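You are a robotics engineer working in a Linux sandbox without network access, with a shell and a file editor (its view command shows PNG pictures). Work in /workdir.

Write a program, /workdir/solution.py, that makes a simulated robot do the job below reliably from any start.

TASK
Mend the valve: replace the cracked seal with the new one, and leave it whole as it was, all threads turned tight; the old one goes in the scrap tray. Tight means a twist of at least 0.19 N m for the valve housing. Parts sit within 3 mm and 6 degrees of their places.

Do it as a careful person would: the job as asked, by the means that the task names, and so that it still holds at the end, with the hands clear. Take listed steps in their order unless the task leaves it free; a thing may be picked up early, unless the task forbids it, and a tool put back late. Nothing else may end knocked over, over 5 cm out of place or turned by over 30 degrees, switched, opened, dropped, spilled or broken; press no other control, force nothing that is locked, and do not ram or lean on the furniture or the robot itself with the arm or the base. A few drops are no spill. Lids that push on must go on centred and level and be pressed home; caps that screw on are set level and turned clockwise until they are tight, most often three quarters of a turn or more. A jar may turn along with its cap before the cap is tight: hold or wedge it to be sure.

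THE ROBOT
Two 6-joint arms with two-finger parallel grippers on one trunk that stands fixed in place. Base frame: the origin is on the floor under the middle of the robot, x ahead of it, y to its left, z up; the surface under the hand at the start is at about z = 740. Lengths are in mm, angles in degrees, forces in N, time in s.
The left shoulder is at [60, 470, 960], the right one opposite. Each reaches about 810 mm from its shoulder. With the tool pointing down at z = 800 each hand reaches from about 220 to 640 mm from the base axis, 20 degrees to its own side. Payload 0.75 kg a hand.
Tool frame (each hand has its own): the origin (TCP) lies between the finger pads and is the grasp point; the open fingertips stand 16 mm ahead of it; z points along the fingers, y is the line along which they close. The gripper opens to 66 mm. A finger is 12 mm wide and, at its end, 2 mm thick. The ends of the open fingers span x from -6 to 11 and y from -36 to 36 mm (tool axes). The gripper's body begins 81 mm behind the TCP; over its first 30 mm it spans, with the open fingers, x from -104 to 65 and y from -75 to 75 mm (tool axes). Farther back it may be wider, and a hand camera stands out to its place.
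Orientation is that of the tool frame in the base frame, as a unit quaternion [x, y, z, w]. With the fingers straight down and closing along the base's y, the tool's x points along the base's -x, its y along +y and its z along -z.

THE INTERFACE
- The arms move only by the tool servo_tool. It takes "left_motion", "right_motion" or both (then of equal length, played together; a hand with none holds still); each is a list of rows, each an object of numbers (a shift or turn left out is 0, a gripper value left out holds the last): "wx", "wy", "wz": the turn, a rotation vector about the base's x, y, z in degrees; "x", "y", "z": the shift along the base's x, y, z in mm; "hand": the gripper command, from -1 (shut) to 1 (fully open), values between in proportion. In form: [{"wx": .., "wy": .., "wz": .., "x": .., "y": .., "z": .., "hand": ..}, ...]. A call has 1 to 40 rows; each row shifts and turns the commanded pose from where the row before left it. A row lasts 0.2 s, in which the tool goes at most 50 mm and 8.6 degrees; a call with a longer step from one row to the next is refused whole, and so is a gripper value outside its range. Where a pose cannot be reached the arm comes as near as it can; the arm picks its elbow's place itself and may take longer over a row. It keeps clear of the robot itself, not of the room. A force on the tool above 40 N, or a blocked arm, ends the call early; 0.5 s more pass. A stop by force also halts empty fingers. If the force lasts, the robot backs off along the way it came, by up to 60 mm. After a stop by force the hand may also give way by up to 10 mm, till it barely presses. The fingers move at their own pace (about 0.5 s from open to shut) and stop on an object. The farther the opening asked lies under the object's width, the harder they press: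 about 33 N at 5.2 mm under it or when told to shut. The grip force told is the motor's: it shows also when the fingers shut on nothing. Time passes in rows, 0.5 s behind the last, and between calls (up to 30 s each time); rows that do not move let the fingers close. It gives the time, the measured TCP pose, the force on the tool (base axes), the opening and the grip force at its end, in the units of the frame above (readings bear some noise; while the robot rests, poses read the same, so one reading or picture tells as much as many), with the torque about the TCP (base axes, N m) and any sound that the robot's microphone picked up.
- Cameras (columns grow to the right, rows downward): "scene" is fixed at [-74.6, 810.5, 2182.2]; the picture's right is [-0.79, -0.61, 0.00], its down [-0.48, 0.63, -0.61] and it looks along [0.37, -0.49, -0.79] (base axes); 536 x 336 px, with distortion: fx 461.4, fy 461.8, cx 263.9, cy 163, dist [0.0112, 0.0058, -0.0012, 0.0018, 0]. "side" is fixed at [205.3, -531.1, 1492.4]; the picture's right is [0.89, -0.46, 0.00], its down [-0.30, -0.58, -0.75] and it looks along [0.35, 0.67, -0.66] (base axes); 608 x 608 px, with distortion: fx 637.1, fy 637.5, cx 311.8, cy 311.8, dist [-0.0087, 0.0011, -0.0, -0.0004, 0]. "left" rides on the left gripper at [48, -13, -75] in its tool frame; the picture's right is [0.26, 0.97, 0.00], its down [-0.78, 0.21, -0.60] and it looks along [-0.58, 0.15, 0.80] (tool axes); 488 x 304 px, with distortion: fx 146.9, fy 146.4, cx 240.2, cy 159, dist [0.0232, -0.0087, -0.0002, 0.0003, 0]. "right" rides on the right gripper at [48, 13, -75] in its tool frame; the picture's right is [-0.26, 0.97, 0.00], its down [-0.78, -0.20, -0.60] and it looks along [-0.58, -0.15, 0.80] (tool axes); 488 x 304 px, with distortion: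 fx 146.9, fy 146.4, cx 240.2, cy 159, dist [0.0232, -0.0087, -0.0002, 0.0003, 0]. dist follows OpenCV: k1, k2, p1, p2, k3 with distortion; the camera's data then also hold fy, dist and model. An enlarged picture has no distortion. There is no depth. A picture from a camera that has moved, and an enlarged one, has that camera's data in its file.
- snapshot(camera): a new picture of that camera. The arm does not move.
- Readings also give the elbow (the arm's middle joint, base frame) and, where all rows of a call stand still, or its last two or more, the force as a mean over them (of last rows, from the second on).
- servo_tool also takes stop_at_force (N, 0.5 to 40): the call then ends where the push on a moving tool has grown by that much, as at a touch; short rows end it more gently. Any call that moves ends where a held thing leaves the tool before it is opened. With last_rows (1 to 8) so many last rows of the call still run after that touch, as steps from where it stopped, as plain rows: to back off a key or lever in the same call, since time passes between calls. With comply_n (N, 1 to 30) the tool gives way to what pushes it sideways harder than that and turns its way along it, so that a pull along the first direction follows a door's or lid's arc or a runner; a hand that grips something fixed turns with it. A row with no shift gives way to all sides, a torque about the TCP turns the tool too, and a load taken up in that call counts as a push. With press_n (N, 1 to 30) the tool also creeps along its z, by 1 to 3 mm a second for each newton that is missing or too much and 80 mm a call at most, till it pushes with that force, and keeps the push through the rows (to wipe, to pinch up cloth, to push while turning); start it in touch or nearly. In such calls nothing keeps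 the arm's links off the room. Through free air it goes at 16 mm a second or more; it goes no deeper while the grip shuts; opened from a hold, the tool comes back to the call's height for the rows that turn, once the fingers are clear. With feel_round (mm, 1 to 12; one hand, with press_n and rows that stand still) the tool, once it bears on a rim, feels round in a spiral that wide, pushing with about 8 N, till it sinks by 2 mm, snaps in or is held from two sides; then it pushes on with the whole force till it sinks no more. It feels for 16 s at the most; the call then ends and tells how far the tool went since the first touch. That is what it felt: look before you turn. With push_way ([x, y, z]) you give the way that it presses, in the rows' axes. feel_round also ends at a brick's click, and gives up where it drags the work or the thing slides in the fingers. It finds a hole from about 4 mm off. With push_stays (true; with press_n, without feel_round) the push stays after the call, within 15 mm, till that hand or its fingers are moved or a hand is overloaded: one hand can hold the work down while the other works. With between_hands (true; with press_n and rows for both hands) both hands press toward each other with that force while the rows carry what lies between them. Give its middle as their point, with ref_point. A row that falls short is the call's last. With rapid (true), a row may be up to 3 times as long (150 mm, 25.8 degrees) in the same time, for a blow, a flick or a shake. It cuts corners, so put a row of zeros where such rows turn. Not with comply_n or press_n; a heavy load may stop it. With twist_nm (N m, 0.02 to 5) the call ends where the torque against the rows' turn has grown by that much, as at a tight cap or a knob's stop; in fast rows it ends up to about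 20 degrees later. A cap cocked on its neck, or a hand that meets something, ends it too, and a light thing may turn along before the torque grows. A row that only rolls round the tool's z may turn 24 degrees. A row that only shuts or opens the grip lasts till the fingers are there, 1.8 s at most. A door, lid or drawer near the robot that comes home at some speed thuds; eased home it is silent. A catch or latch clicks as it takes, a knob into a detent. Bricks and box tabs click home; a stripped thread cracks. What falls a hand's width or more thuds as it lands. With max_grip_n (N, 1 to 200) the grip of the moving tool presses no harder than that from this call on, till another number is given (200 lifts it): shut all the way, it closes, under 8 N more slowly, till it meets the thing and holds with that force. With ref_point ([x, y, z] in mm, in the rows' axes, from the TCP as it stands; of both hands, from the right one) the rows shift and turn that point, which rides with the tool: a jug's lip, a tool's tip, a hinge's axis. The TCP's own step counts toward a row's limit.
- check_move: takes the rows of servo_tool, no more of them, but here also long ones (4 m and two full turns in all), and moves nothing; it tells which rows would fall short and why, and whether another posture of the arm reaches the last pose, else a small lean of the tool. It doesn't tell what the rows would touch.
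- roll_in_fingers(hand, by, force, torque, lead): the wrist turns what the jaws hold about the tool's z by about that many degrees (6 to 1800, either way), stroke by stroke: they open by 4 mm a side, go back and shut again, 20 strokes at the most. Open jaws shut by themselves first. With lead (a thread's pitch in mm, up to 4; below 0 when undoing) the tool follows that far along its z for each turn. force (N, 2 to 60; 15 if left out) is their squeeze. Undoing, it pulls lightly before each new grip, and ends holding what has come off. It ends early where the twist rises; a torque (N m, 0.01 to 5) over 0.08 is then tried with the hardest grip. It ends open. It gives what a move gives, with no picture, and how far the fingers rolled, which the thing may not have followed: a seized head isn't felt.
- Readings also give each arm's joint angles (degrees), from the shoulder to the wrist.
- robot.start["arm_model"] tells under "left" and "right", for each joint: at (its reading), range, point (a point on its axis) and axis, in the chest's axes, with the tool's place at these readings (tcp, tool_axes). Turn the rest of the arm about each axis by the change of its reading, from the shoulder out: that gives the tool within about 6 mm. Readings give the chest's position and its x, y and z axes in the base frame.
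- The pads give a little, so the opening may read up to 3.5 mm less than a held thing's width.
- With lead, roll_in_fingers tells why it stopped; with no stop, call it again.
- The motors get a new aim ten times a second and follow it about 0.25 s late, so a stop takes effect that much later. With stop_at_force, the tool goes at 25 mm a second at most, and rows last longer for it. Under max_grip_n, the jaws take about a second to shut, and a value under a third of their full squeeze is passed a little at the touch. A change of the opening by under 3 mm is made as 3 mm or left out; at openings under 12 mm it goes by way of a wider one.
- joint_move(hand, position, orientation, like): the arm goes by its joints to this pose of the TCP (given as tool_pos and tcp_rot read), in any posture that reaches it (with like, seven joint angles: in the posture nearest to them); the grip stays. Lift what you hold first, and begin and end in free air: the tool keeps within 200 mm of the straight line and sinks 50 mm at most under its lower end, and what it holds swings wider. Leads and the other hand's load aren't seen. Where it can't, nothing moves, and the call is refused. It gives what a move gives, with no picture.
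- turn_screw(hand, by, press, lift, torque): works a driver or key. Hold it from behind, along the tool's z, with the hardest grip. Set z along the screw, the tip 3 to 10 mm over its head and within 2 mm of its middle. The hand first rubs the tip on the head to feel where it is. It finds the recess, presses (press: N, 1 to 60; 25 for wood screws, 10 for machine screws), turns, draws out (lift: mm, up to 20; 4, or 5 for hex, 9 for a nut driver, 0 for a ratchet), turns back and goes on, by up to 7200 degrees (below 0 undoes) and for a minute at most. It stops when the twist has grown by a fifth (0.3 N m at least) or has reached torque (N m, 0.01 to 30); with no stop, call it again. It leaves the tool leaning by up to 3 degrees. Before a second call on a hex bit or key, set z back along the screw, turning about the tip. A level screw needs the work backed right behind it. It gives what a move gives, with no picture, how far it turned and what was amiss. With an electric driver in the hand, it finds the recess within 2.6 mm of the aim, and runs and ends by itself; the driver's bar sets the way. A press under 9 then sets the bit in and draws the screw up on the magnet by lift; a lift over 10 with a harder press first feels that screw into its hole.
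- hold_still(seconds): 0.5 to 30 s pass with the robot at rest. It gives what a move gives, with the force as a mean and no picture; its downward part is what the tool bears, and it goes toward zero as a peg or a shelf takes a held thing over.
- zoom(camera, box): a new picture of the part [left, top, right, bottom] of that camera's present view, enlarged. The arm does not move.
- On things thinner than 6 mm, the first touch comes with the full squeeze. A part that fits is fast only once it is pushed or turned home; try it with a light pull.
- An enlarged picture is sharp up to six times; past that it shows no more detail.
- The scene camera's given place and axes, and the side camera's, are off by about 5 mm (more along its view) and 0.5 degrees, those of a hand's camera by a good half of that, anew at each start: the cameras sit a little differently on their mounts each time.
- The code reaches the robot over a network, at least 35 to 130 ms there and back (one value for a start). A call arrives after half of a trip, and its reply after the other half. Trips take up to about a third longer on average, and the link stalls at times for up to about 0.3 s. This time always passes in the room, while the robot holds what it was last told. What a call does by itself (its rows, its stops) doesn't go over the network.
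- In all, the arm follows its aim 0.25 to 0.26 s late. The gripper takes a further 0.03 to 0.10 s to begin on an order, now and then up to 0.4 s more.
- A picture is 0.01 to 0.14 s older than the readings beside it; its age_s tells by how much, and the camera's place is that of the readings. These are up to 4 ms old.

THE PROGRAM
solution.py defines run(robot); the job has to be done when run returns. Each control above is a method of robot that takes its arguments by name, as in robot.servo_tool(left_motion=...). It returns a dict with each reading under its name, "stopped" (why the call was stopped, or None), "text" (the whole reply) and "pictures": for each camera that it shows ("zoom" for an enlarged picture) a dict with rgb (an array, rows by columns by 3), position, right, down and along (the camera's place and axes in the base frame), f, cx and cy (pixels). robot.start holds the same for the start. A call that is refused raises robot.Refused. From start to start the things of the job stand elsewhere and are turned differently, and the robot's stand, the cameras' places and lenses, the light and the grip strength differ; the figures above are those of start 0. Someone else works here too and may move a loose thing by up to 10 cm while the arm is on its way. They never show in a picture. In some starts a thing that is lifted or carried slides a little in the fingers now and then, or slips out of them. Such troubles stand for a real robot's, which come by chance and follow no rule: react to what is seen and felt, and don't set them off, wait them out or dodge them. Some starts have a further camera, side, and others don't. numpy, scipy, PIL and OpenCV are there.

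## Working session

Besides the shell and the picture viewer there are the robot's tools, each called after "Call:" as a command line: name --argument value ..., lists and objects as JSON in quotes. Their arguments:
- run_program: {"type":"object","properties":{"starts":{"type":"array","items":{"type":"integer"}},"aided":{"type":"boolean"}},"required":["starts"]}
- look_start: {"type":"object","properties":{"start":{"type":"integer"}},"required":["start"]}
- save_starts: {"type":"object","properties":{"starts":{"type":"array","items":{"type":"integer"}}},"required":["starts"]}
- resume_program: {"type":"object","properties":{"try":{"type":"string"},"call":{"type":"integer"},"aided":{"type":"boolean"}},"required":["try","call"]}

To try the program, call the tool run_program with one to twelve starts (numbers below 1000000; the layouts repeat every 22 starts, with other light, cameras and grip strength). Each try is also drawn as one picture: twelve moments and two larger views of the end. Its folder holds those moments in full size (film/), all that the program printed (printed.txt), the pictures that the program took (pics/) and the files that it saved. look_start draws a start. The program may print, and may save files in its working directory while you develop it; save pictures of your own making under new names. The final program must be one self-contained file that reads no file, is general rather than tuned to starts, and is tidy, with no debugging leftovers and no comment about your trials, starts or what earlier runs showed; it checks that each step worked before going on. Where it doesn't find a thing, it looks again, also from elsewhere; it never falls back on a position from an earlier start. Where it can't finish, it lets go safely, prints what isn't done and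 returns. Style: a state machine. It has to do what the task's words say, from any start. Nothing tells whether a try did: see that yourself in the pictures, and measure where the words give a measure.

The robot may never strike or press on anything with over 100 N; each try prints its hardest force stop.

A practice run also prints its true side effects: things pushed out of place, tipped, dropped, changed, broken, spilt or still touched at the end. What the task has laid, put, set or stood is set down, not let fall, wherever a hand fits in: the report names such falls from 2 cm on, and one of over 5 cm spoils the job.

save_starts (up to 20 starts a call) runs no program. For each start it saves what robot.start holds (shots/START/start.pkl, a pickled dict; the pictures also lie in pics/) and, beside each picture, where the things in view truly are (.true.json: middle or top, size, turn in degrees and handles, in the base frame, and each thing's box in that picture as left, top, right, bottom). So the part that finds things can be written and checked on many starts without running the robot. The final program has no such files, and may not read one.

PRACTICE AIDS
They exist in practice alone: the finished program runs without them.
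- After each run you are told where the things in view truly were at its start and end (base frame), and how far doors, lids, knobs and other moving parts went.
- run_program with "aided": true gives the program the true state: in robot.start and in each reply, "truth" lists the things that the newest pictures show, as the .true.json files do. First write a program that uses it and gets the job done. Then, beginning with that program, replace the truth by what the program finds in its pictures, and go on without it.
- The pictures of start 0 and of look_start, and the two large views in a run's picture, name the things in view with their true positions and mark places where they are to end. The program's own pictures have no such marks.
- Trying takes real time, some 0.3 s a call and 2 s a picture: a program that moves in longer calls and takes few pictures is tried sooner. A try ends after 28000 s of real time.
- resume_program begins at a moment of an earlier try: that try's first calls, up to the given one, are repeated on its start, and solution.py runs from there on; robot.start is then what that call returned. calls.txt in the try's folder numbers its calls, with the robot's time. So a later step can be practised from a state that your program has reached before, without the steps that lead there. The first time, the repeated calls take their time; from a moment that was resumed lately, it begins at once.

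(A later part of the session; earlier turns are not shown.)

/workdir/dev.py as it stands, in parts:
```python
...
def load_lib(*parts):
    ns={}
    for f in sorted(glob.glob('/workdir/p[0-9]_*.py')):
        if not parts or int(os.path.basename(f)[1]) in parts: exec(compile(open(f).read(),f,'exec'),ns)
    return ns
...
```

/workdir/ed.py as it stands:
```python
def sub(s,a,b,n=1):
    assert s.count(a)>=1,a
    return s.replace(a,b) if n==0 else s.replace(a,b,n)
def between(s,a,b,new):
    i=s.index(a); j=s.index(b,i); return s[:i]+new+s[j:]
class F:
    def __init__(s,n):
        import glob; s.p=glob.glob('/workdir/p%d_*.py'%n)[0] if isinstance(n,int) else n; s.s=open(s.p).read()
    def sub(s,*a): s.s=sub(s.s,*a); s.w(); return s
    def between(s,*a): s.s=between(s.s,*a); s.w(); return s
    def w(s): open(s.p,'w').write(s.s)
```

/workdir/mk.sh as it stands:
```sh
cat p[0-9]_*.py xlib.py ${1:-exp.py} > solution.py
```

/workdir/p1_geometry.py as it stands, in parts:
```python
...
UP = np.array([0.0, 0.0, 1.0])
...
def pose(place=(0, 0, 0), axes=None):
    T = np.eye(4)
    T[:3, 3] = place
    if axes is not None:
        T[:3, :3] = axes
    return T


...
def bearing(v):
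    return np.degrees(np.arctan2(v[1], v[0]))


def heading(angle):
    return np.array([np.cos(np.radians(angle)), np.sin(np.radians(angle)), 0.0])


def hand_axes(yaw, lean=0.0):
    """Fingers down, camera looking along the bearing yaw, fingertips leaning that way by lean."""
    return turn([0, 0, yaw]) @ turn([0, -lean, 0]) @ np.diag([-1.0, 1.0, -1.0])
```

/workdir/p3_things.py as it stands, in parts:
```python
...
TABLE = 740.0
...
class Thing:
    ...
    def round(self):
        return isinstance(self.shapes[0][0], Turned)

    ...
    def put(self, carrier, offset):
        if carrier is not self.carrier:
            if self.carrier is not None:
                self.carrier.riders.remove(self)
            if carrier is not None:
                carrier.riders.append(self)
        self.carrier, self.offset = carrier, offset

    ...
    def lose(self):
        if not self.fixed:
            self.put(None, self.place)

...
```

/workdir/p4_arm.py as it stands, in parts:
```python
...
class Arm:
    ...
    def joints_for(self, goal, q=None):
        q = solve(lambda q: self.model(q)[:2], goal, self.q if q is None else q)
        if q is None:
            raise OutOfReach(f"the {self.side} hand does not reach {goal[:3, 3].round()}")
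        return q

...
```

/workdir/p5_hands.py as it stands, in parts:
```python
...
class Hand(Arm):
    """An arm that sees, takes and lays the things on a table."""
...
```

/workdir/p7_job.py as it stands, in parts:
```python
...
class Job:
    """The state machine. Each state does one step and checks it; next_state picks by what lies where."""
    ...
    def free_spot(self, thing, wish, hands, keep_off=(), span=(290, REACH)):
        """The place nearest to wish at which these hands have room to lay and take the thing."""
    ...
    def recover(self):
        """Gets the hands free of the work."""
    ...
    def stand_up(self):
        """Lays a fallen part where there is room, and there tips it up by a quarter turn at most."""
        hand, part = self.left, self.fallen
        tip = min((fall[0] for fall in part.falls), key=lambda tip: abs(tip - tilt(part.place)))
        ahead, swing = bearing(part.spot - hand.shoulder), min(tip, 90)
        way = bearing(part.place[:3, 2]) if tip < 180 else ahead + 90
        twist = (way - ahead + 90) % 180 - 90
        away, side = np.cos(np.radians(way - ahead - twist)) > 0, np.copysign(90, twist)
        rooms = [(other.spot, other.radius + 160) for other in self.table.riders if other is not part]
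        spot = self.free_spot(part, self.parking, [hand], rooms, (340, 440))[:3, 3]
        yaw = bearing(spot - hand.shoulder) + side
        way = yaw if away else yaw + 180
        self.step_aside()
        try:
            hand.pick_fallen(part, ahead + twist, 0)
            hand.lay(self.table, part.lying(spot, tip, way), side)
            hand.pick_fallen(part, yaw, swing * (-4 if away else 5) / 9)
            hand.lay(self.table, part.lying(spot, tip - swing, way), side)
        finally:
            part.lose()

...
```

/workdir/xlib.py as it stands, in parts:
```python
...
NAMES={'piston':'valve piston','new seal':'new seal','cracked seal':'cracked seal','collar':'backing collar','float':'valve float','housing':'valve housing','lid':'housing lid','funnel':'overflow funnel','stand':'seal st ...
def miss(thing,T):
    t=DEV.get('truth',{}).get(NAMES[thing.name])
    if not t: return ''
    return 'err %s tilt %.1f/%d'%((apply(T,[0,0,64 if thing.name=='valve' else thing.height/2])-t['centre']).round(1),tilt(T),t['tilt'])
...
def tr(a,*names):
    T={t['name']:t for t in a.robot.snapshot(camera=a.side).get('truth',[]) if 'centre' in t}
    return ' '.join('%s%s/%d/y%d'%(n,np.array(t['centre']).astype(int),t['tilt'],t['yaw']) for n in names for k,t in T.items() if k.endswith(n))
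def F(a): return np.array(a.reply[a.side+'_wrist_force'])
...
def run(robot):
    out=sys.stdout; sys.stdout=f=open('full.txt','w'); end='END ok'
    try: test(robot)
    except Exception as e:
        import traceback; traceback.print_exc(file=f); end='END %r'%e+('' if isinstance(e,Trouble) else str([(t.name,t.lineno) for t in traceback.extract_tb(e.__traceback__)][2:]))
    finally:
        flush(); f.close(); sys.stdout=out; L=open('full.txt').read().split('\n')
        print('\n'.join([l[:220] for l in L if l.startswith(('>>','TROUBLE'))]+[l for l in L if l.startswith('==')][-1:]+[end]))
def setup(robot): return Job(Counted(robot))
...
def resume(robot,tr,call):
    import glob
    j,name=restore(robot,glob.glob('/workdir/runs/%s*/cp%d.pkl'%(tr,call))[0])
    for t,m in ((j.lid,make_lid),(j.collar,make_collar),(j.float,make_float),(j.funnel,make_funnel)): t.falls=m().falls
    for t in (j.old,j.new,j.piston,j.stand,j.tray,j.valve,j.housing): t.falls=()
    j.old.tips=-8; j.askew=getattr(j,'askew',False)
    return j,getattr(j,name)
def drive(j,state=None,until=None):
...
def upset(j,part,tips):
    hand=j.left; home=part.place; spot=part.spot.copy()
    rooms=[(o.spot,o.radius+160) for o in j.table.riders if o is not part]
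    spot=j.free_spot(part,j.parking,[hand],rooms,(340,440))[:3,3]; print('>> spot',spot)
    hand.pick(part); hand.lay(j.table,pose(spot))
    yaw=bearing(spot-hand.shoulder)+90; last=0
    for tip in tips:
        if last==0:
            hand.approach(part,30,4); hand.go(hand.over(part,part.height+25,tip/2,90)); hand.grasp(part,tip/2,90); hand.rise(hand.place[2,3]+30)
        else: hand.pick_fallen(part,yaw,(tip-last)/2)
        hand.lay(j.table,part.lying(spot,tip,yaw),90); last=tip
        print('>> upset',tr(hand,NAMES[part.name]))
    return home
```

View /workdir/pics/a.png

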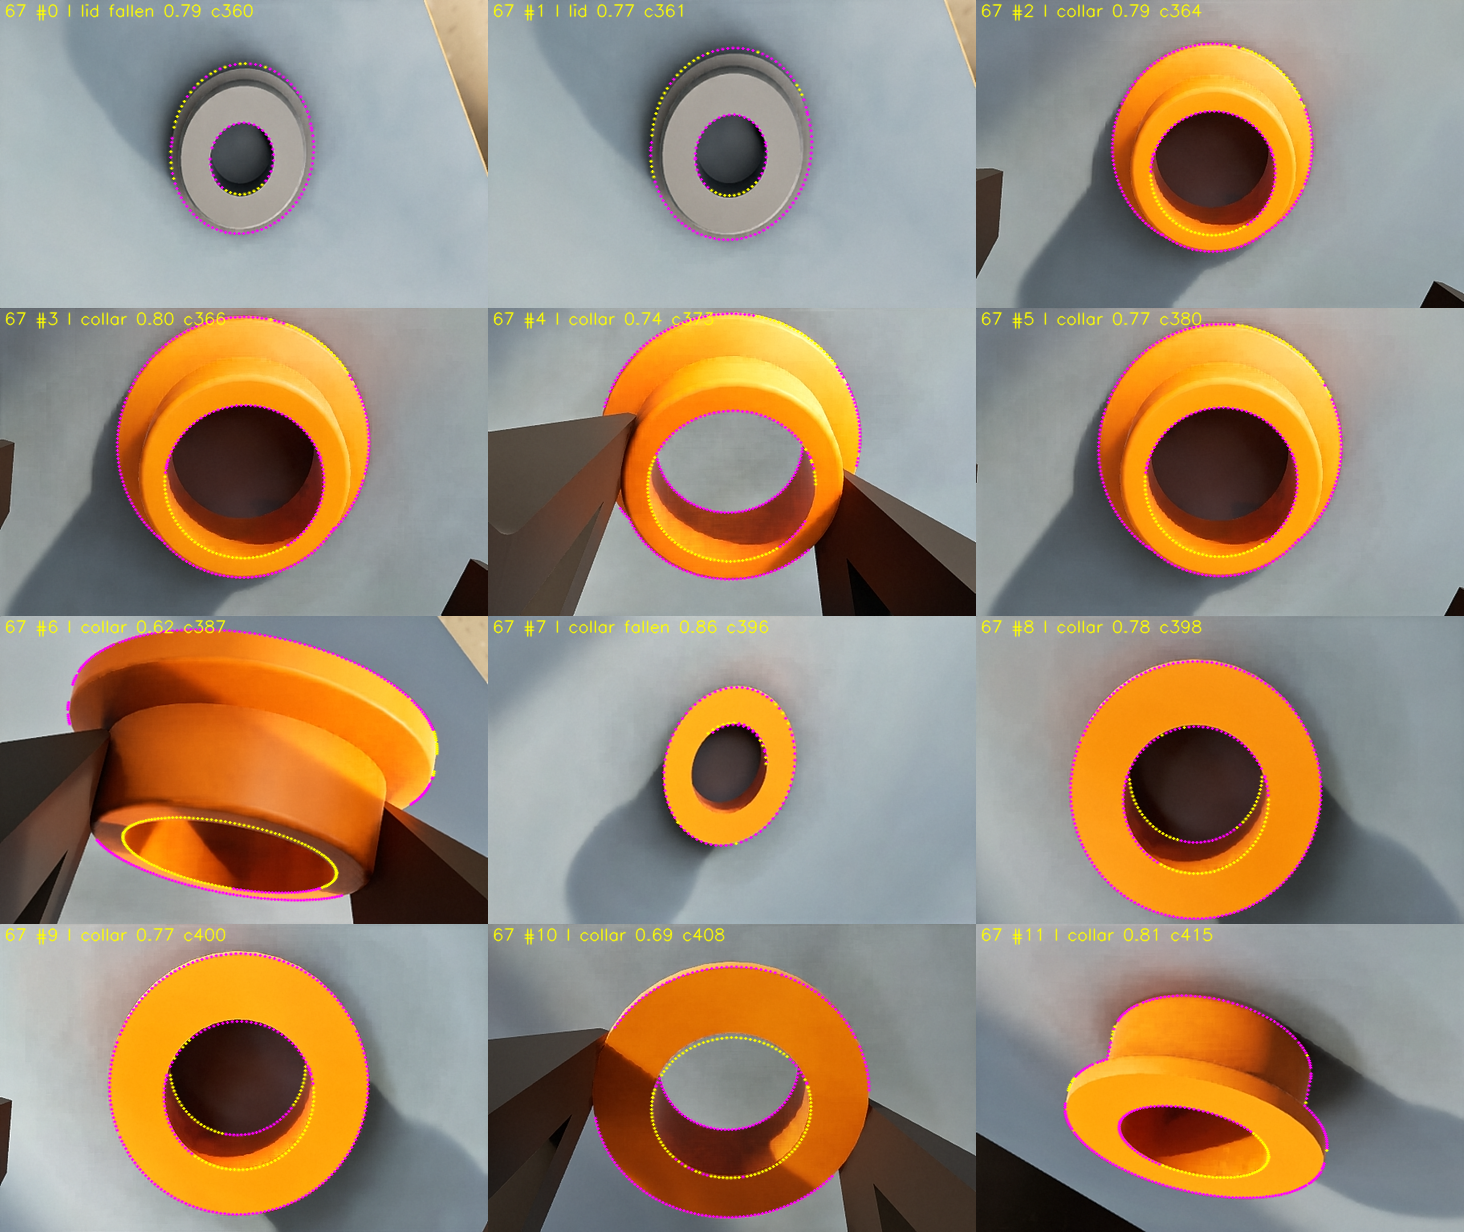

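```bash
cd /workdir && cat > an44.py <<'E'
from dev import *
ns=load_lib(); globals().update({k:v for k,v in ns.items() if not k.startswith('__')})
st=pickle.load(open(sorted(glob.glob('shots/*/start.pkl'))[0],'rb'))
class R: start=st; Refused=Exception
j=Job(R); h=j.left; print(h.chain.range.T)
for spot in ([300,190,755],[330,420,755],[420,500,755],[303,701,755]):
    spot=np.array(spot,float)
    for side in (90,-90):
        out=[]
        for lean in (-40,50):
            q=h.q
            for u in np.linspace(0,1,12):
                q=h.joints_for(pose(spot+(1-u)*200*UP,hand_axes(bearing(spot-h.shoulder)+side*u,lean*u)),q)
            out.append(q.round())
        print(spot,side,*out)
E
python3 an44.py
```

```text
[[-175. -104.    2. -175. -105. -175.]
 [ 175.   70.  178.  175.  126.  175.]]
[300. 190. 755.] 90 [ 28.  36. 109.  44.  60.  37.] [ 73.  41. 106. -49.  68. 148.]
[300. 190. 755.] -90 [ 70.  36. 109. -44.  60. -38.] [  26.   41.  107.   49.   68. -148.]
[330. 420. 755.] 90 [-17.  28. 129.  45.  53.  25.] [ 41.  33. 126. -48.  62. 160.]
[330. 420. 755.] -90 [ 38.  28. 129. -45.  53. -25.] [ -20.   33.  126.   48.   62. -160.]
[420. 500. 755.] 90 [-26.  36. 111.  44.  59.  36.] [ 20.  40. 108. -49.  68. 149.]
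[420. 500. 755.] -90 [ 17.  36. 111. -44.  59. -37.] [ -29.   40.  108.   49.   68. -149.]
[303. 701. 755.] 90 [-66.  33. 117.  45.  57.  33.] [-18.  38. 114. -49.  66. 152.]
[303. 701. 755.] -90 [-21.  33. 117. -45.  57. -33.] [ -69.   38.  114.   49.   66. -152.]
```

```bash
cd /workdir && python3 - <<'E'
from ed import *
F(7).sub('''        ahead, swing = bearing(part.spot - hand.shoulder), min(tip, 90)
''','''        ahead, swing = bearing(part.spot - hand.shoulder), min(tip if tip < 180 else tip - part.falls[0][0], 90)
''').sub('''        rooms = [(other.spot, other.radius + 160) for other in self.table.riders if other is not part]
        spot = self.free_spot(part, self.parking, [hand], rooms, (340, 440))[:3, 3]
''','''        rooms = [(other.spot, other.radius + 160) for other in self.table.riders if other is not part]
        spot = self.free_spot(part, self.parking, [hand], rooms + [(TABLE * UP, 450)], (290, 440))[:3, 3]
''')
E
grep -n "954.3" runs/095_start67/calls.txt; cat > exp.py <<'E'
def test(robot):
    j,s=resume(robot,'095_start67',393); DEV['most']=3
    drive(j,None,'start_seal'); print('>> after',tr(j.left,'collar'))
    for part,tips in ((j.funnel,(90,180)),):
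        try: home=upset(j,part,tips)
        except Trouble as e: print('>>',e); j.recover(); continue
        part.lose()
        drive(j,None,'start_seal'); print('>> after',tr(j.left,NAMES[part.name]))
E
sed -i 's/spot=j.free_spot(part,j.parking,\[hand\],rooms,(340,440))/spot=j.free_spot(part,j.parking,[hand],rooms+[(TABLE*UP,450)],(290,440))/' xlib.py; sh mk.sh
```

```text
392:392 954.3 s servo_tool
```

Call:
resume_program --try "095_start67" --call 391 --aided true

```text
start 67: the program ran to its end; ended at 1577 s after 246 calls; force stops 0; side effects: fv piston is still touched; picture: runs/096_start67/film.png
truly, at the start (base frame, mm): valve piston middle [520.0, 310.0, 822.0], turned -90.0 degrees; new seal middle [532.0, 38.0, 762.0], turned -80.0 degrees; backing collar middle [520.0, 310.0, 799.0], turned -90.0 degrees; valve housing middle [520.0, 310.0, 804.0], turned -90.0 degrees; housing lid middle [520.0, 310.0, 845.0], turned -90.0 degrees; overflow funnel middle [520.0, 310.0, 884.0], turned -90.0 degrees; cracked seal middle [520.0, 310.0, 789.0], turned -90.0 degrees; scrap top [520.0, -180.0, 744.0], turned -90.0 degrees; scrap tray middle [520.0, -180.0, 752.0], turned -90.0 degrees
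truly, at the end (base frame, mm): valve piston middle [521.0, -327.0, 983.0], turned -171.0 degrees; new seal middle [532.0, 38.0, 762.0], turned -80.0 degrees; backing collar middle [495.0, 701.0, 748.0], turned -67.0 degrees; valve float middle [327.0, 422.0, 752.0], turned -78.0 degrees; valve housing middle [520.0, 310.0, 804.0], turned -90.0 degrees; housing lid middle [303.0, 701.0, 749.0], turned 143.0 degrees; overflow funnel middle [455.0, 551.0, 759.0], turned -59.0 degrees; cracked seal middle [333.0, 1.0, 742.0], turned -164.0 degrees; scrap top [520.0, -180.0, 744.0], turned -90.0 degrees; scrap tray middle [520.0, -180.0, 752.0], turned -90.0 degrees; seal stand middle [532.0, 38.0, 753.0], turned -80.0 degrees
>> after collar[495 701 748]/0/y-67
>> spot [460. 550. 740.]
>> upset overflow funnel[455 551 754]/77/y-23
>> upset overflow funnel[429 648 754]/77/y-23
>> after overflow funnel[455 551 759]/0/y-59
== start_seal call 638 t 1566.2
END ok
```

```bash
cd /workdir && grep -c "== stand_up" runs/096_start67/full.txt; grep "fallen" runs/096_start67/full.txt | cut -c1-150; cat > exp.py <<'E'
def misremember(j,part):
    if part.carrier is j.table and part.name not in DEV.setdefault('mis',[]):
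        DEV['mis'].append(part.name); a=np.random.default_rng(int(abs(part.spot[0])*1000)).uniform(0,360)
        p=part.spot+95*heading(a); p[0]=max(p[0],280); part.put(j.table,pose(p)); DEV['most']=DEV.get('most',8)+1; DEV['lost']=DEV['n']
_pick=Hand.pick
def pick(self,thing,lean=0):
    misremember(DEV['job'],thing); return _pick(self,thing,lean)
Hand.pick=pick
_fl=Job.find_lost
def find_lost(self):
    t=self.lost; n=DEV['n']; _fl(self); print('>> found',t.name,DEV['n']-n,'calls',miss(t,t.place))
Job.find_lost=find_lost
def test(robot):
    DEV['job']=j=setup(robot); drive(j)
E
sed -i "s/if l.startswith(('>>','TROUBLE'))/if l.startswith(('>>','TROUBLE')) and not ('mis' in DEV and 'not where it was' in l)/" xlib.py; sh mk.sh
```

```text
5
   #0 fallen collar True 75 62 63 81 84 86 86 83 84 85 86 78 64 86 err [ 2.6 -3.9  1. ] tilt 178.8/180
   #8 fallen collar True 79 62 60 58 59 60 0 88 0 89 90 42 63 88 err [ 9.7 -0.8  1.5] tilt 179.6/180
   #16 fallen collar True 73 62 61 62 60 64 43 91 0 0 0 79 66 90 
   #24 fallen collar True 0 0 0 0 55 54 55 0 0 0 0 0 0 0 err [ 9.1 -0.9  1.6] tilt 112.5/113
   #33 fallen collar False 85 0 59 57 59 0 0 0 0 0 0 0 0 60 err [ 9.  -0.6 -0.2] tilt 0.5/0
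   #43 fallen funnel True 0 0 0 0 0 0 0 0 0 0 73 71 0 0 err [ 9.1 -1.3  3.2] tilt 77.3/77
   #50 fallen funnel False 80 0 0 0 0 0 0 0 0 0 0 0 0 68 err [ 9.5 -1.7 -0.7] tilt 3.5/0
```

Call:
run_program --starts '[88,89,90,91,92,93,94,95,96,97,98,99]' --aided true

```text
start 88: the program ran to its end; ended at 1374 s after 640 calls; force stops 0; side effects: none; picture: runs/097_start88/film.png
truly, at the start (base frame, mm): valve piston middle [570.0, 260.0, 822.0], turned -90.0 degrees; new seal middle [489.0, 21.0, 762.0], turned -112.0 degrees; valve housing middle [570.0, 260.0, 804.0], turned -90.0 degrees; housing lid middle [570.0, 260.0, 845.0], turned -90.0 degrees; overflow funnel middle [570.0, 260.0, 884.0], turned -90.0 degrees; scrap top [570.0, -230.0, 744.0], turned -90.0 degrees; seal stand middle [489.0, 21.0, 753.0], turned -112.0 degrees
truly, at the end (base frame, mm): valve piston middle [569.0, 260.0, 822.0], turned -94.0 degrees; new seal middle [569.0, 260.0, 789.0], turned -105.0 degrees; valve housing middle [570.0, 260.0, 804.0], turned -90.0 degrees; housing lid middle [570.0, 260.0, 845.0], turned -111.0 degrees; overflow funnel middle [569.0, 260.0, 884.0], turned -93.0 degrees; cracked seal middle [572.0, -229.0, 746.0], turned 135.0 degrees; scrap top [570.0, -230.0, 744.0], turned -90.0 degrees; scrap tray middle [570.0, -230.0, 752.0], turned -90.0 degrees; seal stand middle [488.0, 21.0, 753.0], turned -112.0 degrees
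>> found collar 7 calls err [11.2  2.9  0. ] tilt 0.0/0
>> found collar 4 calls err [11.9  3.1  0. ] tilt 0.0/0
>> found float 5 calls err [9.9 1.6 0. ] tilt 0.0/0
>> found lid 4 calls err [10.4  3.4  0. ] tilt 0.0/0
>> found funnel 8 calls err [10.9  2.8  0. ] tilt 0.0/0
TROUBLE scrap_seal call 593 the right hand does not reach [443.  -5. 797.] ['pick', 'pick', 'approach']
>> found cracked seal 3 calls err [3.2 1.9 0. ] tilt 0.0/0
== leave call 638 t 1367.0
END ok

start 89: the program ran to its end; ended at 1335 s after 649 calls; force stops 0; side effects: none; picture: runs/097_start89/film.png
truly, at the start (base frame, mm): valve piston middle [520.0, 310.0, 822.0], turned -90.0 degrees; new seal middle [532.0, 38.0, 762.0], turned -80.0 degrees; backing collar middle [520.0, 310.0, 799.0], turned -90.0 degrees; valve housing middle [520.0, 310.0, 804.0], turned -90.0 degrees; housing lid middle [520.0, 310.0, 845.0], turned -90.0 degrees; overflow funnel middle [520.0, 310.0, 884.0], turned -90.0 degrees; cracked seal middle [520.0, 310.0, 789.0], turned -90.0 degrees; scrap top [520.0, -180.0, 744.0], turned -90.0 degrees; seal stand middle [532.0, 38.0, 753.0], turned -80.0 degrees; scrap tray middle [520.0, -180.0, 752.0], turned -90.0 degrees
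truly, at the end (base frame, mm): valve piston middle [521.0, 310.0, 822.0], turned -93.0 degrees; new seal middle [521.0, 309.0, 789.0], turned -82.0 degrees; backing collar middle [520.0, 309.0, 799.0], turned -124.0 degrees; valve housing middle [520.0, 310.0, 804.0], turned -90.0 degrees; housing lid middle [520.0, 310.0, 845.0], turned -111.0 degrees; overflow funnel middle [521.0, 310.0, 884.0], turned -90.0 degrees; cracked seal middle [518.0, -180.0, 746.0], turned 152.0 degrees; scrap top [520.0, -180.0, 744.0], turned -90.0 degrees; scrap tray middle [520.0, -180.0, 752.0], turned -90.0 degrees; seal stand middle [532.0, 38.0, 753.0], turned -80.0 degrees
>> found collar 5 calls err [1.3 0.7 0. ] tilt 0.0/0
>> found float 5 calls err [-0.1  0.2  0. ] tilt 0.0/0
>> found lid 4 calls err [1.  1.1 0. ] tilt 0.0/0
>> found funnel 4 calls err [ 1.1 -0.4  0. ] tilt 0.0/0
>> found cracked seal 3 calls err [-1.2 -1.2  0. ] tilt 0.0/0
== leave call 647 t 1328.8
END ok

start 90: the program ran to its end; ended at 1329 s after 656 calls; force stops 0; side effects: none; picture: runs/097_start90/film.png
truly, at the start (base frame, mm): valve piston middle [470.0, 210.0, 822.0], turned -90.0 degrees; new seal middle [435.0, -19.0, 762.0], turned -57.0 degrees; backing collar middle [470.0, 210.0, 799.0], turned -90.0 degrees; valve housing middle [470.0, 210.0, 804.0], turned -90.0 degrees; housing lid middle [470.0, 210.0, 845.0], turned -90.0 degrees; overflow funnel middle [470.0, 210.0, 884.0], turned -90.0 degrees; cracked seal middle [470.0, 210.0, 789.0], turned -90.0 degrees; scrap top [470.0, -280.0, 744.0], turned -90.0 degrees; seal stand middle [435.0, -19.0, 753.0], turned -57.0 degrees; scrap tray middle [470.0, -280.0, 752.0], turned -90.0 degrees
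truly, at the end (base frame, mm): valve piston middle [470.0, 211.0, 822.0], turned -81.0 degrees; new seal middle [470.0, 211.0, 789.0], turned -47.0 degrees; backing collar middle [469.0, 211.0, 799.0], turned -107.0 degrees; valve housing middle [470.0, 210.0, 804.0], turned -90.0 degrees; housing lid middle [470.0, 210.0, 845.0], turned -108.0 degrees; overflow funnel middle [470.0, 211.0, 884.0], turned -94.0 degrees; cracked seal middle [470.0, -280.0, 746.0], turned 152.0 degrees; scrap top [470.0, -280.0, 744.0], turned -90.0 degrees; scrap tray middle [470.0, -280.0, 752.0], turned -90.0 degrees; seal stand middle [434.0, -18.0, 753.0], turned -57.0 degrees
>> found collar 5 calls err [-2.2  2.3  0. ] tilt 0.0/0
>> found float 5 calls err [-0.2  2.   0. ] tilt 0.0/0
>> found lid 4 calls err [ 0.9 -0.   0. ] tilt 0.0/0
>> found funnel 10 calls err [0.2 2.  0. ] tilt 0.0/0
TROUBLE scrap_seal call 603 the right hand does not reach [367.  43. 833.] ['pick', 'pick', 'approach']
>> found cracked seal 3 calls err [ 6.2 -0.6  0. ] tilt 0.0/0
== leave call 654 t 1323.6
END ok

start 91: the program ran to its end; ended at 1283 s after 619 calls; force stops 0; side effects: none; picture: runs/097_start91/film.png
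truly, at the start (base frame, mm): valve piston middle [520.0, 310.0, 822.0], turned -90.0 degrees; new seal middle [368.0, 131.0, 762.0], turned -86.0 degrees; backing collar middle [520.0, 310.0, 799.0], turned -90.0 degrees; valve housing middle [520.0, 310.0, 804.0], turned -90.0 degrees; housing lid middle [520.0, 310.0, 845.0], turned -90.0 degrees; overflow funnel middle [520.0, 310.0, 884.0], turned -90.0 degrees; scrap top [520.0, -180.0, 744.0], turned -90.0 degrees; seal stand middle [368.0, 131.0, 753.0], turned -86.0 degrees; scrap tray middle [520.0, -180.0, 752.0], turned -90.0 degrees
truly, at the end (base frame, mm): valve piston middle [519.0, 310.0, 822.0], turned -96.0 degrees; new seal middle [520.0, 310.0, 789.0], turned -56.0 degrees; valve housing middle [520.0, 310.0, 804.0], turned -90.0 degrees; housing lid middle [520.0, 310.0, 845.0], turned -108.0 degrees; overflow funnel middle [519.0, 310.0, 884.0], turned -95.0 degrees; cracked seal middle [522.0, -179.0, 746.0], turned 134.0 degrees; scrap top [520.0, -180.0, 744.0], turned -90.0 degrees; scrap tray middle [520.0, -180.0, 752.0], turned -90.0 degrees; seal stand middle [368.0, 131.0, 753.0], turned -86.0 degrees
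>> found collar 5 calls err [-3.8 -2.6  0. ] tilt 0.0/0
>> found float 5 calls err [-10.    0.9   0. ] tilt 0.0/0
>> found lid 4 calls err [-9.1 -4.4  0. ] tilt 0.0/0
>> found funnel 4 calls err [-7.9 -2.   0. ] tilt 0.0/0
>> found cracked seal 3 calls err [ 7.  -5.3  0. ] tilt 0.0/0
== leave call 617 t 1276.8
END ok

start 92: the program ran to its end; ended at 1316 s after 652 calls; force stops 1, the hardest at 40 N; side effects: none; picture: runs/097_start92/film.png
truly, at the start (base frame, mm): valve piston middle [520.0, 310.0, 822.0], turned -90.0 degrees; new seal middle [493.0, 149.0, 762.0], turned -58.0 degrees; valve housing middle [520.0, 310.0, 804.0], turned -90.0 degrees; housing lid middle [520.0, 310.0, 845.0], turned -90.0 degrees; overflow funnel middle [520.0, 310.0, 884.0], turned -90.0 degrees; cracked seal middle [520.0, 310.0, 789.0], turned -90.0 degrees; scrap top [520.0, -180.0, 744.0], turned -90.0 degrees; seal stand middle [493.0, 149.0, 753.0], turned -58.0 degrees; scrap tray middle [520.0, -180.0, 752.0], turned -90.0 degrees
truly, at the end (base frame, mm): valve piston middle [519.0, 310.0, 822.0], turned -97.0 degrees; new seal middle [519.0, 309.0, 789.0], turned -37.0 degrees; valve housing middle [520.0, 310.0, 804.0], turned -90.0 degrees; housing lid middle [520.0, 310.0, 845.0], turned -113.0 degrees; overflow funnel middle [519.0, 310.0, 884.0], turned -93.0 degrees; cracked seal middle [523.0, -181.0, 746.0], turned 135.0 degrees; scrap top [520.0, -180.0, 744.0], turned -90.0 degrees; scrap tray middle [520.0, -180.0, 752.0], turned -90.0 degrees; seal stand middle [493.0, 149.0, 753.0], turned -58.0 degrees
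>> found collar 5 calls err [-6.9  0.1  0. ] tilt 0.0/0
>> found float 5 calls err [-5.4 -3.2  0. ] tilt 0.0/0
>> found lid 4 calls err [-3.8 -2.5  0. ] tilt 0.0/0
>> found funnel 4 calls err [-5.9 -1.6  0. ] tilt 0.0/0
>> found cracked seal 17 calls err [10.5 -5.4  0. ] tilt 0.0/0
== leave call 650 t 1309.8
END ok

start 93: the program ran to its end; ended at 1300 s after 636 calls; force stops 0; side effects: none; picture: runs/097_start93/film.png
truly, at the start (base frame, mm): valve piston middle [570.0, 310.0, 822.0], turned -90.0 degrees; new seal middle [438.0, 92.0, 762.0], turned -63.0 degrees; valve housing middle [570.0, 310.0, 804.0], turned -90.0 degrees; housing lid middle [570.0, 310.0, 845.0], turned -90.0 degrees; overflow funnel middle [570.0, 310.0, 884.0], turned -90.0 degrees; cracked seal middle [570.0, 310.0, 789.0], turned -90.0 degrees; scrap top [570.0, -180.0, 744.0], turned -90.0 degrees; seal stand middle [438.0, 92.0, 753.0], turned -63.0 degrees; scrap tray middle [570.0, -180.0, 752.0], turned -90.0 degrees
truly, at the end (base frame, mm): valve piston middle [570.0, 309.0, 822.0], turned -93.0 degrees; new seal middle [569.0, 309.0, 789.0], turned -37.0 degrees; valve housing middle [570.0, 310.0, 804.0], turned -90.0 degrees; housing lid middle [570.0, 310.0, 845.0], turned -114.0 degrees; overflow funnel middle [570.0, 309.0, 884.0], turned -88.0 degrees; cracked seal middle [571.0, -181.0, 746.0], turned 135.0 degrees; scrap top [570.0, -180.0, 744.0], turned -90.0 degrees; scrap tray middle [570.0, -180.0, 752.0], turned -90.0 degrees; seal stand middle [438.0, 92.0, 753.0], turned -63.0 degrees
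>> found collar 5 calls err [ 6.1 -2.8  0. ] tilt 0.0/0
>> found float 5 calls err [ 7.8 -2.   0. ] tilt 0.0/0
>> found lid 4 calls err [ 7.8 -4.6  0. ] tilt 0.0/0
>> found funnel 4 calls err [ 7.2 -3.5  0. ] tilt 0.0/0
TROUBLE scrap_seal call 592 the right hand does not reach [375.  55. 795.] ['pick', 'pick', 'approach']
>> found cracked seal 3 calls err [-0.9 -4.1  0. ] tilt 0.0/0
== leave call 634 t 1293.2
END ok

start 94: the program ran to its end; ended at 1365 s after 641 calls; force stops 0; side effects: none; picture: runs/097_start94/film.png
truly, at the start (base frame, mm): valve piston middle [470.0, 310.0, 822.0], turned -90.0 degrees; new seal middle [427.0, 77.0, 762.0], turned -80.0 degrees; backing collar middle [470.0, 310.0, 799.0], turned -90.0 degrees; valve housing middle [470.0, 310.0, 804.0], turned -90.0 degrees; housing lid middle [470.0, 310.0, 845.0], turned -90.0 degrees; overflow funnel middle [470.0, 310.0, 884.0], turned -90.0 degrees; cracked seal middle [470.0, 310.0, 789.0], turned -90.0 degrees; scrap top [470.0, -180.0, 744.0], turned -90.0 degrees; seal stand middle [427.0, 77.0, 753.0], turned -80.0 degrees; scrap tray middle [470.0, -180.0, 752.0], turned -90.0 degrees
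truly, at the end (base frame, mm): valve piston middle [470.0, 310.0, 822.0], turned -102.0 degrees; new seal middle [470.0, 310.0, 789.0], turned -60.0 degrees; backing collar middle [470.0, 309.0, 799.0], turned -132.0 degrees; valve housing middle [470.0, 310.0, 804.0], turned -90.0 degrees; housing lid middle [470.0, 310.0, 845.0], turned -120.0 degrees; overflow funnel middle [470.0, 310.0, 884.0], turned -93.0 degrees; cracked seal middle [471.0, -180.0, 746.0], turned 155.0 degrees; scrap top [470.0, -180.0, 744.0], turned -90.0 degrees; scrap tray middle [470.0, -180.0, 752.0], turned -90.0 degrees; seal stand middle [427.0, 78.0, 753.0], turned -80.0 degrees
>> found collar 5 calls err [-0.9  3.7  0. ] tilt 0.0/0
>> found float 5 calls err [1.2 1.9 0. ] tilt 0.0/0
>> found lid 4 calls err [0.1 2.2 0. ] tilt 0.0/0
>> found funnel 4 calls err [-0.3  2.   0. ] tilt 0.0/0
>> found cracked seal 3 calls err [2.8 0.2 0. ] tilt 0.0/0
== leave call 639 t 1358.7
END ok

start 95: the program ran to its end; ended at 1335 s after 654 calls; force stops 0; side effects: none; picture: runs/097_start95/film.png
truly, at the start (base frame, mm): valve piston middle [570.0, 260.0, 822.0], turned -90.0 degrees; new seal middle [466.0, -19.0, 762.0], turned -128.0 degrees; valve housing middle [570.0, 260.0, 804.0], turned -90.0 degrees; housing lid middle [570.0, 260.0, 845.0], turned -90.0 degrees; overflow funnel middle [570.0, 260.0, 884.0], turned -90.0 degrees; cracked seal middle [570.0, 260.0, 789.0], turned -90.0 degrees; scrap top [570.0, -230.0, 744.0], turned -90.0 degrees; seal stand middle [466.0, -19.0, 753.0], turned -128.0 degrees; scrap tray middle [570.0, -230.0, 752.0], turned -90.0 degrees; leaflet middle [741.0, -8.0, 873.0], turned -91.0 degrees
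truly, at the end (base frame, mm): valve piston middle [570.0, 260.0, 822.0], turned -100.0 degrees; new seal middle [569.0, 260.0, 789.0], turned -120.0 degrees; valve housing middle [570.0, 260.0, 804.0], turned -90.0 degrees; housing lid middle [570.0, 260.0, 845.0], turned -118.0 degrees; overflow funnel middle [569.0, 260.0, 884.0], turned -94.0 degrees; cracked seal middle [571.0, -231.0, 746.0], turned 161.0 degrees; scrap top [570.0, -230.0, 744.0], turned -90.0 degrees; scrap tray middle [570.0, -230.0, 752.0], turned -90.0 degrees; seal stand middle [466.0, -18.0, 753.0], turned -128.0 degrees
>> found collar 5 calls err [ 9.1 -0.6  0. ] tilt 0.0/0
>> found float 5 calls err [8.  0.3 0. ] tilt 0.0/0
>> found lid 4 calls err [7.7 0.1 0. ] tilt 0.0/0
>> found funnel 4 calls err [ 8.3 -0.2  0. ] tilt 0.0/0
TROUBLE scrap_seal call 608 the right hand does not reach [348.  64. 793.] ['pick', 'pick', 'approach']
>> found cracked seal 3 calls err [ 8.3 -2.3  0. ] tilt 0.0/0
== leave call 652 t 1328.8
END ok

start 96: the program ran to its end; ended at 864 s after 383 calls; force stops 0; side effects: none; picture: runs/097_start96/film.png
truly, at the start (base frame, mm): valve piston middle [570.0, 310.0, 822.0], turned -90.0 degrees; new seal middle [420.0, 139.0, 762.0], turned -113.0 degrees; valve housing middle [570.0, 310.0, 804.0], turned -90.0 degrees; housing lid middle [570.0, 310.0, 845.0], turned -90.0 degrees; overflow funnel middle [570.0, 310.0, 884.0], turned -90.0 degrees; scrap top [570.0, -180.0, 744.0], turned -90.0 degrees; seal stand middle [420.0, 139.0, 753.0], turned -113.0 degrees; scrap tray middle [570.0, -180.0, 752.0], turned -90.0 degrees
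truly, at the end (base frame, mm): valve piston middle [302.0, 668.0, 793.0], turned -36.0 degrees; new seal middle [302.0, 668.0, 760.0], turned -32.0 degrees; backing collar middle [302.0, 668.0, 770.0], turned -57.0 degrees; valve float middle [513.0, 599.0, 752.0], turned -80.0 degrees; valve housing middle [570.0, 310.0, 804.0], turned -90.0 degrees; housing lid middle [462.0, 508.0, 749.0], turned -89.0 degrees; overflow funnel middle [423.0, 589.0, 759.0], turned -54.0 degrees; cracked seal middle [332.0, -4.0, 742.0], turned -164.0 degrees; scrap top [570.0, -180.0, 744.0], turned -90.0 degrees; scrap tray middle [570.0, -180.0, 752.0], turned -90.0 degrees; seal stand middle [420.0, 139.0, 753.0], turned -113.0 degrees
>> found collar 5 calls err [1.1 2.8 0. ] tilt 0.0/0
TROUBLE thread_float call 333 the left hand does not reach [ 580.  612. 1024.] ['put_on_tube', 'fetch', 'pick']
TROUBLE thread_float call 336 the left hand does not reach [ 580.  612. 1025.] ['put_on_tube', 'fetch', 'pick']
TROUBLE thread_float call 339 the left hand does not reach [ 580.  612. 1026.] ['put_on_tube', 'fetch', 'pick']
TROUBLE thread_float call 342 the left hand does not reach [ 580.  612. 1026.] ['put_on_tube', 'fetch', 'pick']
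TROUBLE thread_float call 345 the left hand does not reach [ 580.  612. 1027.] ['put_on_tube', 'fetch', 'pick']
TROUBLE thread_float call 348 the left hand does not reach [ 580.  612. 1027.] ['put_on_tube', 'fetch', 'pick']
TROUBLE thread_float call 351 the left hand does not reach [ 580.  612. 1027.] ['put_on_tube', 'fetch', 'pick']
TROUBLE thread_float call 354 the left hand does not reach [ 580.  612. 1027.] ['put_on_tube', 'fetch', 'pick']
TROUBLE thread_float call 357 the left hand does not reach [ 580.  612. 1027.] ['put_on_tube', 'fetch', 'pick']
TROUBLE thread_float call 360 the left hand does not reach [ 580.  612. 1028.] ['put_on_tube', 'fetch', 'pick']
== give_up
END OutOfReach('the left hand does not reach [ 580.  612. 1028.]')

start 97: the program ran to its end; ended at 1463 s after 680 calls; force stops 0; side effects: none; picture: runs/097_start97/film.png
truly, at the start (base frame, mm): valve piston middle [520.0, 360.0, 822.0], turned -90.0 degrees; new seal middle [436.0, 167.0, 762.0], turned -58.0 degrees; valve housing middle [520.0, 360.0, 804.0], turned -90.0 degrees; housing lid middle [520.0, 360.0, 845.0], turned -90.0 degrees; overflow funnel middle [520.0, 360.0, 884.0], turned -90.0 degrees; cracked seal middle [520.0, 360.0, 789.0], turned -90.0 degrees; scrap top [520.0, -130.0, 744.0], turned -90.0 degrees; seal stand middle [436.0, 167.0, 753.0], turned -58.0 degrees; scrap tray middle [520.0, -130.0, 752.0], turned -90.0 degrees
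truly, at the end (base frame, mm): valve piston middle [519.0, 360.0, 822.0], turned -94.0 degrees; valve housing middle [520.0, 360.0, 804.0], turned -90.0 degrees; housing lid middle [520.0, 360.0, 845.0], turned -113.0 degrees; overflow funnel middle [519.0, 360.0, 884.0], turned -158.0 degrees; cracked seal middle [518.0, -129.0, 746.0], turned 151.0 degrees; scrap top [520.0, -130.0, 744.0], turned -90.0 degrees; scrap tray middle [520.0, -130.0, 752.0], turned -90.0 degrees; seal stand middle [436.0, 167.0, 753.0], turned -58.0 degrees
>> found collar 5 calls err [-0.2 -1.4  0. ] tilt 0.0/0
>> found float 5 calls err [-2.1  1.   0. ] tilt 0.0/0
>> found lid 4 calls err [-1.1  1.   0. ] tilt 0.0/0
>> found funnel 7 calls err [-1.2 -1.5  0.2] tilt 77.0/77
>> found funnel 4 calls err [-1.1  0.3  0. ] tilt 0.0/0
>> found cracked seal 19 calls err [ 9.2 -1.7  0. ] tilt 0.0/0
== leave call 678 t 1456.7
END ok

start 98: the program ran to its end; ended at 685 s after 307 calls; force stops 0; side effects: none; picture: runs/097_start98/film.png
truly, at the start (base frame, mm): valve piston middle [470.0, 310.0, 822.0], turned -90.0 degrees; new seal middle [451.0, -19.0, 762.0], turned -58.0 degrees; valve housing middle [470.0, 310.0, 804.0], turned -90.0 degrees; housing lid middle [470.0, 310.0, 845.0], turned -90.0 degrees; overflow funnel middle [470.0, 310.0, 884.0], turned -90.0 degrees; cracked seal middle [470.0, 310.0, 789.0], turned -90.0 degrees; scrap top [470.0, -180.0, 744.0], turned -90.0 degrees; seal stand middle [451.0, -19.0, 753.0], turned -58.0 degrees; scrap tray middle [470.0, -180.0, 752.0], turned -90.0 degrees
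truly, at the end (base frame, mm): valve piston middle [290.0, 301.0, 793.0], turned -112.0 degrees; new seal middle [290.0, 301.0, 830.0], turned -62.0 degrees; valve float middle [336.0, 551.0, 752.0], turned -80.0 degrees; valve housing middle [470.0, 310.0, 804.0], turned -90.0 degrees; housing lid middle [388.0, 643.0, 749.0], turned -64.0 degrees; overflow funnel middle [427.0, 562.0, 759.0], turned -59.0 degrees; cracked seal middle [316.0, 0.0, 742.0], turned -145.0 degrees; scrap top [470.0, -180.0, 744.0], turned -90.0 degrees; scrap tray middle [470.0, -180.0, 752.0], turned -90.0 degrees; seal stand middle [451.0, -19.0, 753.0], turned -58.0 degrees
TROUBLE thread_collar call 255 the left hand does not reach [ 544.  698. 1028.] ['put_on_tube', 'fetch', 'pick']
TROUBLE thread_collar call 258 the left hand does not reach [ 544.  698. 1028.] ['put_on_tube', 'fetch', 'pick']
TROUBLE thread_collar call 261 the left hand does not reach [ 544.  698. 1028.] ['put_on_tube', 'fetch', 'pick']
TROUBLE thread_collar call 264 the left hand does not reach [ 544.  698. 1029.] ['put_on_tube', 'fetch', 'pick']
TROUBLE thread_collar call 267 the left hand does not reach [ 544.  698. 1029.] ['put_on_tube', 'fetch', 'pick']
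TROUBLE thread_collar call 270 the left hand does not reach [ 544.  698. 1030.] ['put_on_tube', 'fetch', 'pick']
TROUBLE thread_collar call 273 the left hand does not reach [ 544.  698. 1030.] ['put_on_tube', 'fetch', 'pick']
TROUBLE thread_collar call 276 the left hand does not reach [ 544.  698. 1030.] ['put_on_tube', 'fetch', 'pick']
TROUBLE thread_collar call 279 the left hand does not reach [ 544.  698. 1030.] ['put_on_tube', 'fetch', 'pick']
TROUBLE thread_collar call 282 the left hand does not reach [ 544.  698. 1031.] ['put_on_tube', 'fetch', 'pick']
== give_up
END OutOfReach('the left hand does not reach [ 544.  698. 1031.]')

start 99: the program ran to its end; ended at 1566 s after 746 calls; force stops 0; side effects: none; picture: runs/097_start99/film.png
truly, at the start (base frame, mm): valve piston middle [520.0, 310.0, 822.0], turned -90.0 degrees; new seal middle [523.0, 87.0, 762.0], turned -66.0 degrees; valve housing middle [520.0, 310.0, 804.0], turned -90.0 degrees; housing lid middle [520.0, 310.0, 845.0], turned -90.0 degrees; overflow funnel middle [520.0, 310.0, 884.0], turned -90.0 degrees; scrap top [520.0, -180.0, 744.0], turned -90.0 degrees; scrap tray middle [520.0, -180.0, 752.0], turned -90.0 degrees
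truly, at the end (base frame, mm): valve piston middle [520.0, 310.0, 822.0], turned -95.0 degrees; new seal middle [520.0, 310.0, 789.0], turned -53.0 degrees; valve housing middle [520.0, 310.0, 804.0], turned -90.0 degrees; housing lid middle [520.0, 310.0, 845.0], turned -114.0 degrees; overflow funnel middle [520.0, 310.0, 884.0], turned -17.0 degrees; cracked seal middle [518.0, -181.0, 746.0], turned 156.0 degrees; scrap top [520.0, -180.0, 744.0], turned -90.0 degrees; scrap tray middle [520.0, -180.0, 752.0], turned -90.0 degrees
>> found collar 5 calls err [-3.   7.6  0. ] tilt 0.0/0
>> found float 5 calls err [5.4 6.8 0. ] tilt 0.0/0
>> found lid 4 calls err [2.4 9.4 0. ] tilt 0.0/0
>> found funnel 3 calls err [ -2.   17.4 -18.6] tilt 178.2/0
TROUBLE stand_up call 532 the fingers missed the funnel ['pick_fallen', 'logged_close', 'close_on']
>> found funnel 3 calls err [ 11.    9.9 -19.1] tilt 179.3/0
TROUBLE stand_up call 550 the fingers missed the funnel ['pick_fallen', 'logged_close', 'close_on']
>> found funnel 3 calls err [ 10.4  10.9 -19.2] tilt 179.2/0
TROUBLE stand_up call 568 the fingers missed the funnel ['pick_fallen', 'logged_close', 'close_on']
>> found funnel 3 calls err [ 11.3  11.7 -19.5] tilt 179.6/0
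TROUBLE stand_up call 580 the funnel does not lie as it should ['pick_fallen', 'measure']
>> found funnel 3 calls err [ 3.7  6.  -4.3] tilt 76.3/77
>> found funnel 4 calls err [-0.1  6.4  0. ] tilt 0.0/0
>> found cracked seal 3 calls err [-17.6   5.2   0. ] tilt 0.0/0
== leave call 744 t 1560.1
END ok
```

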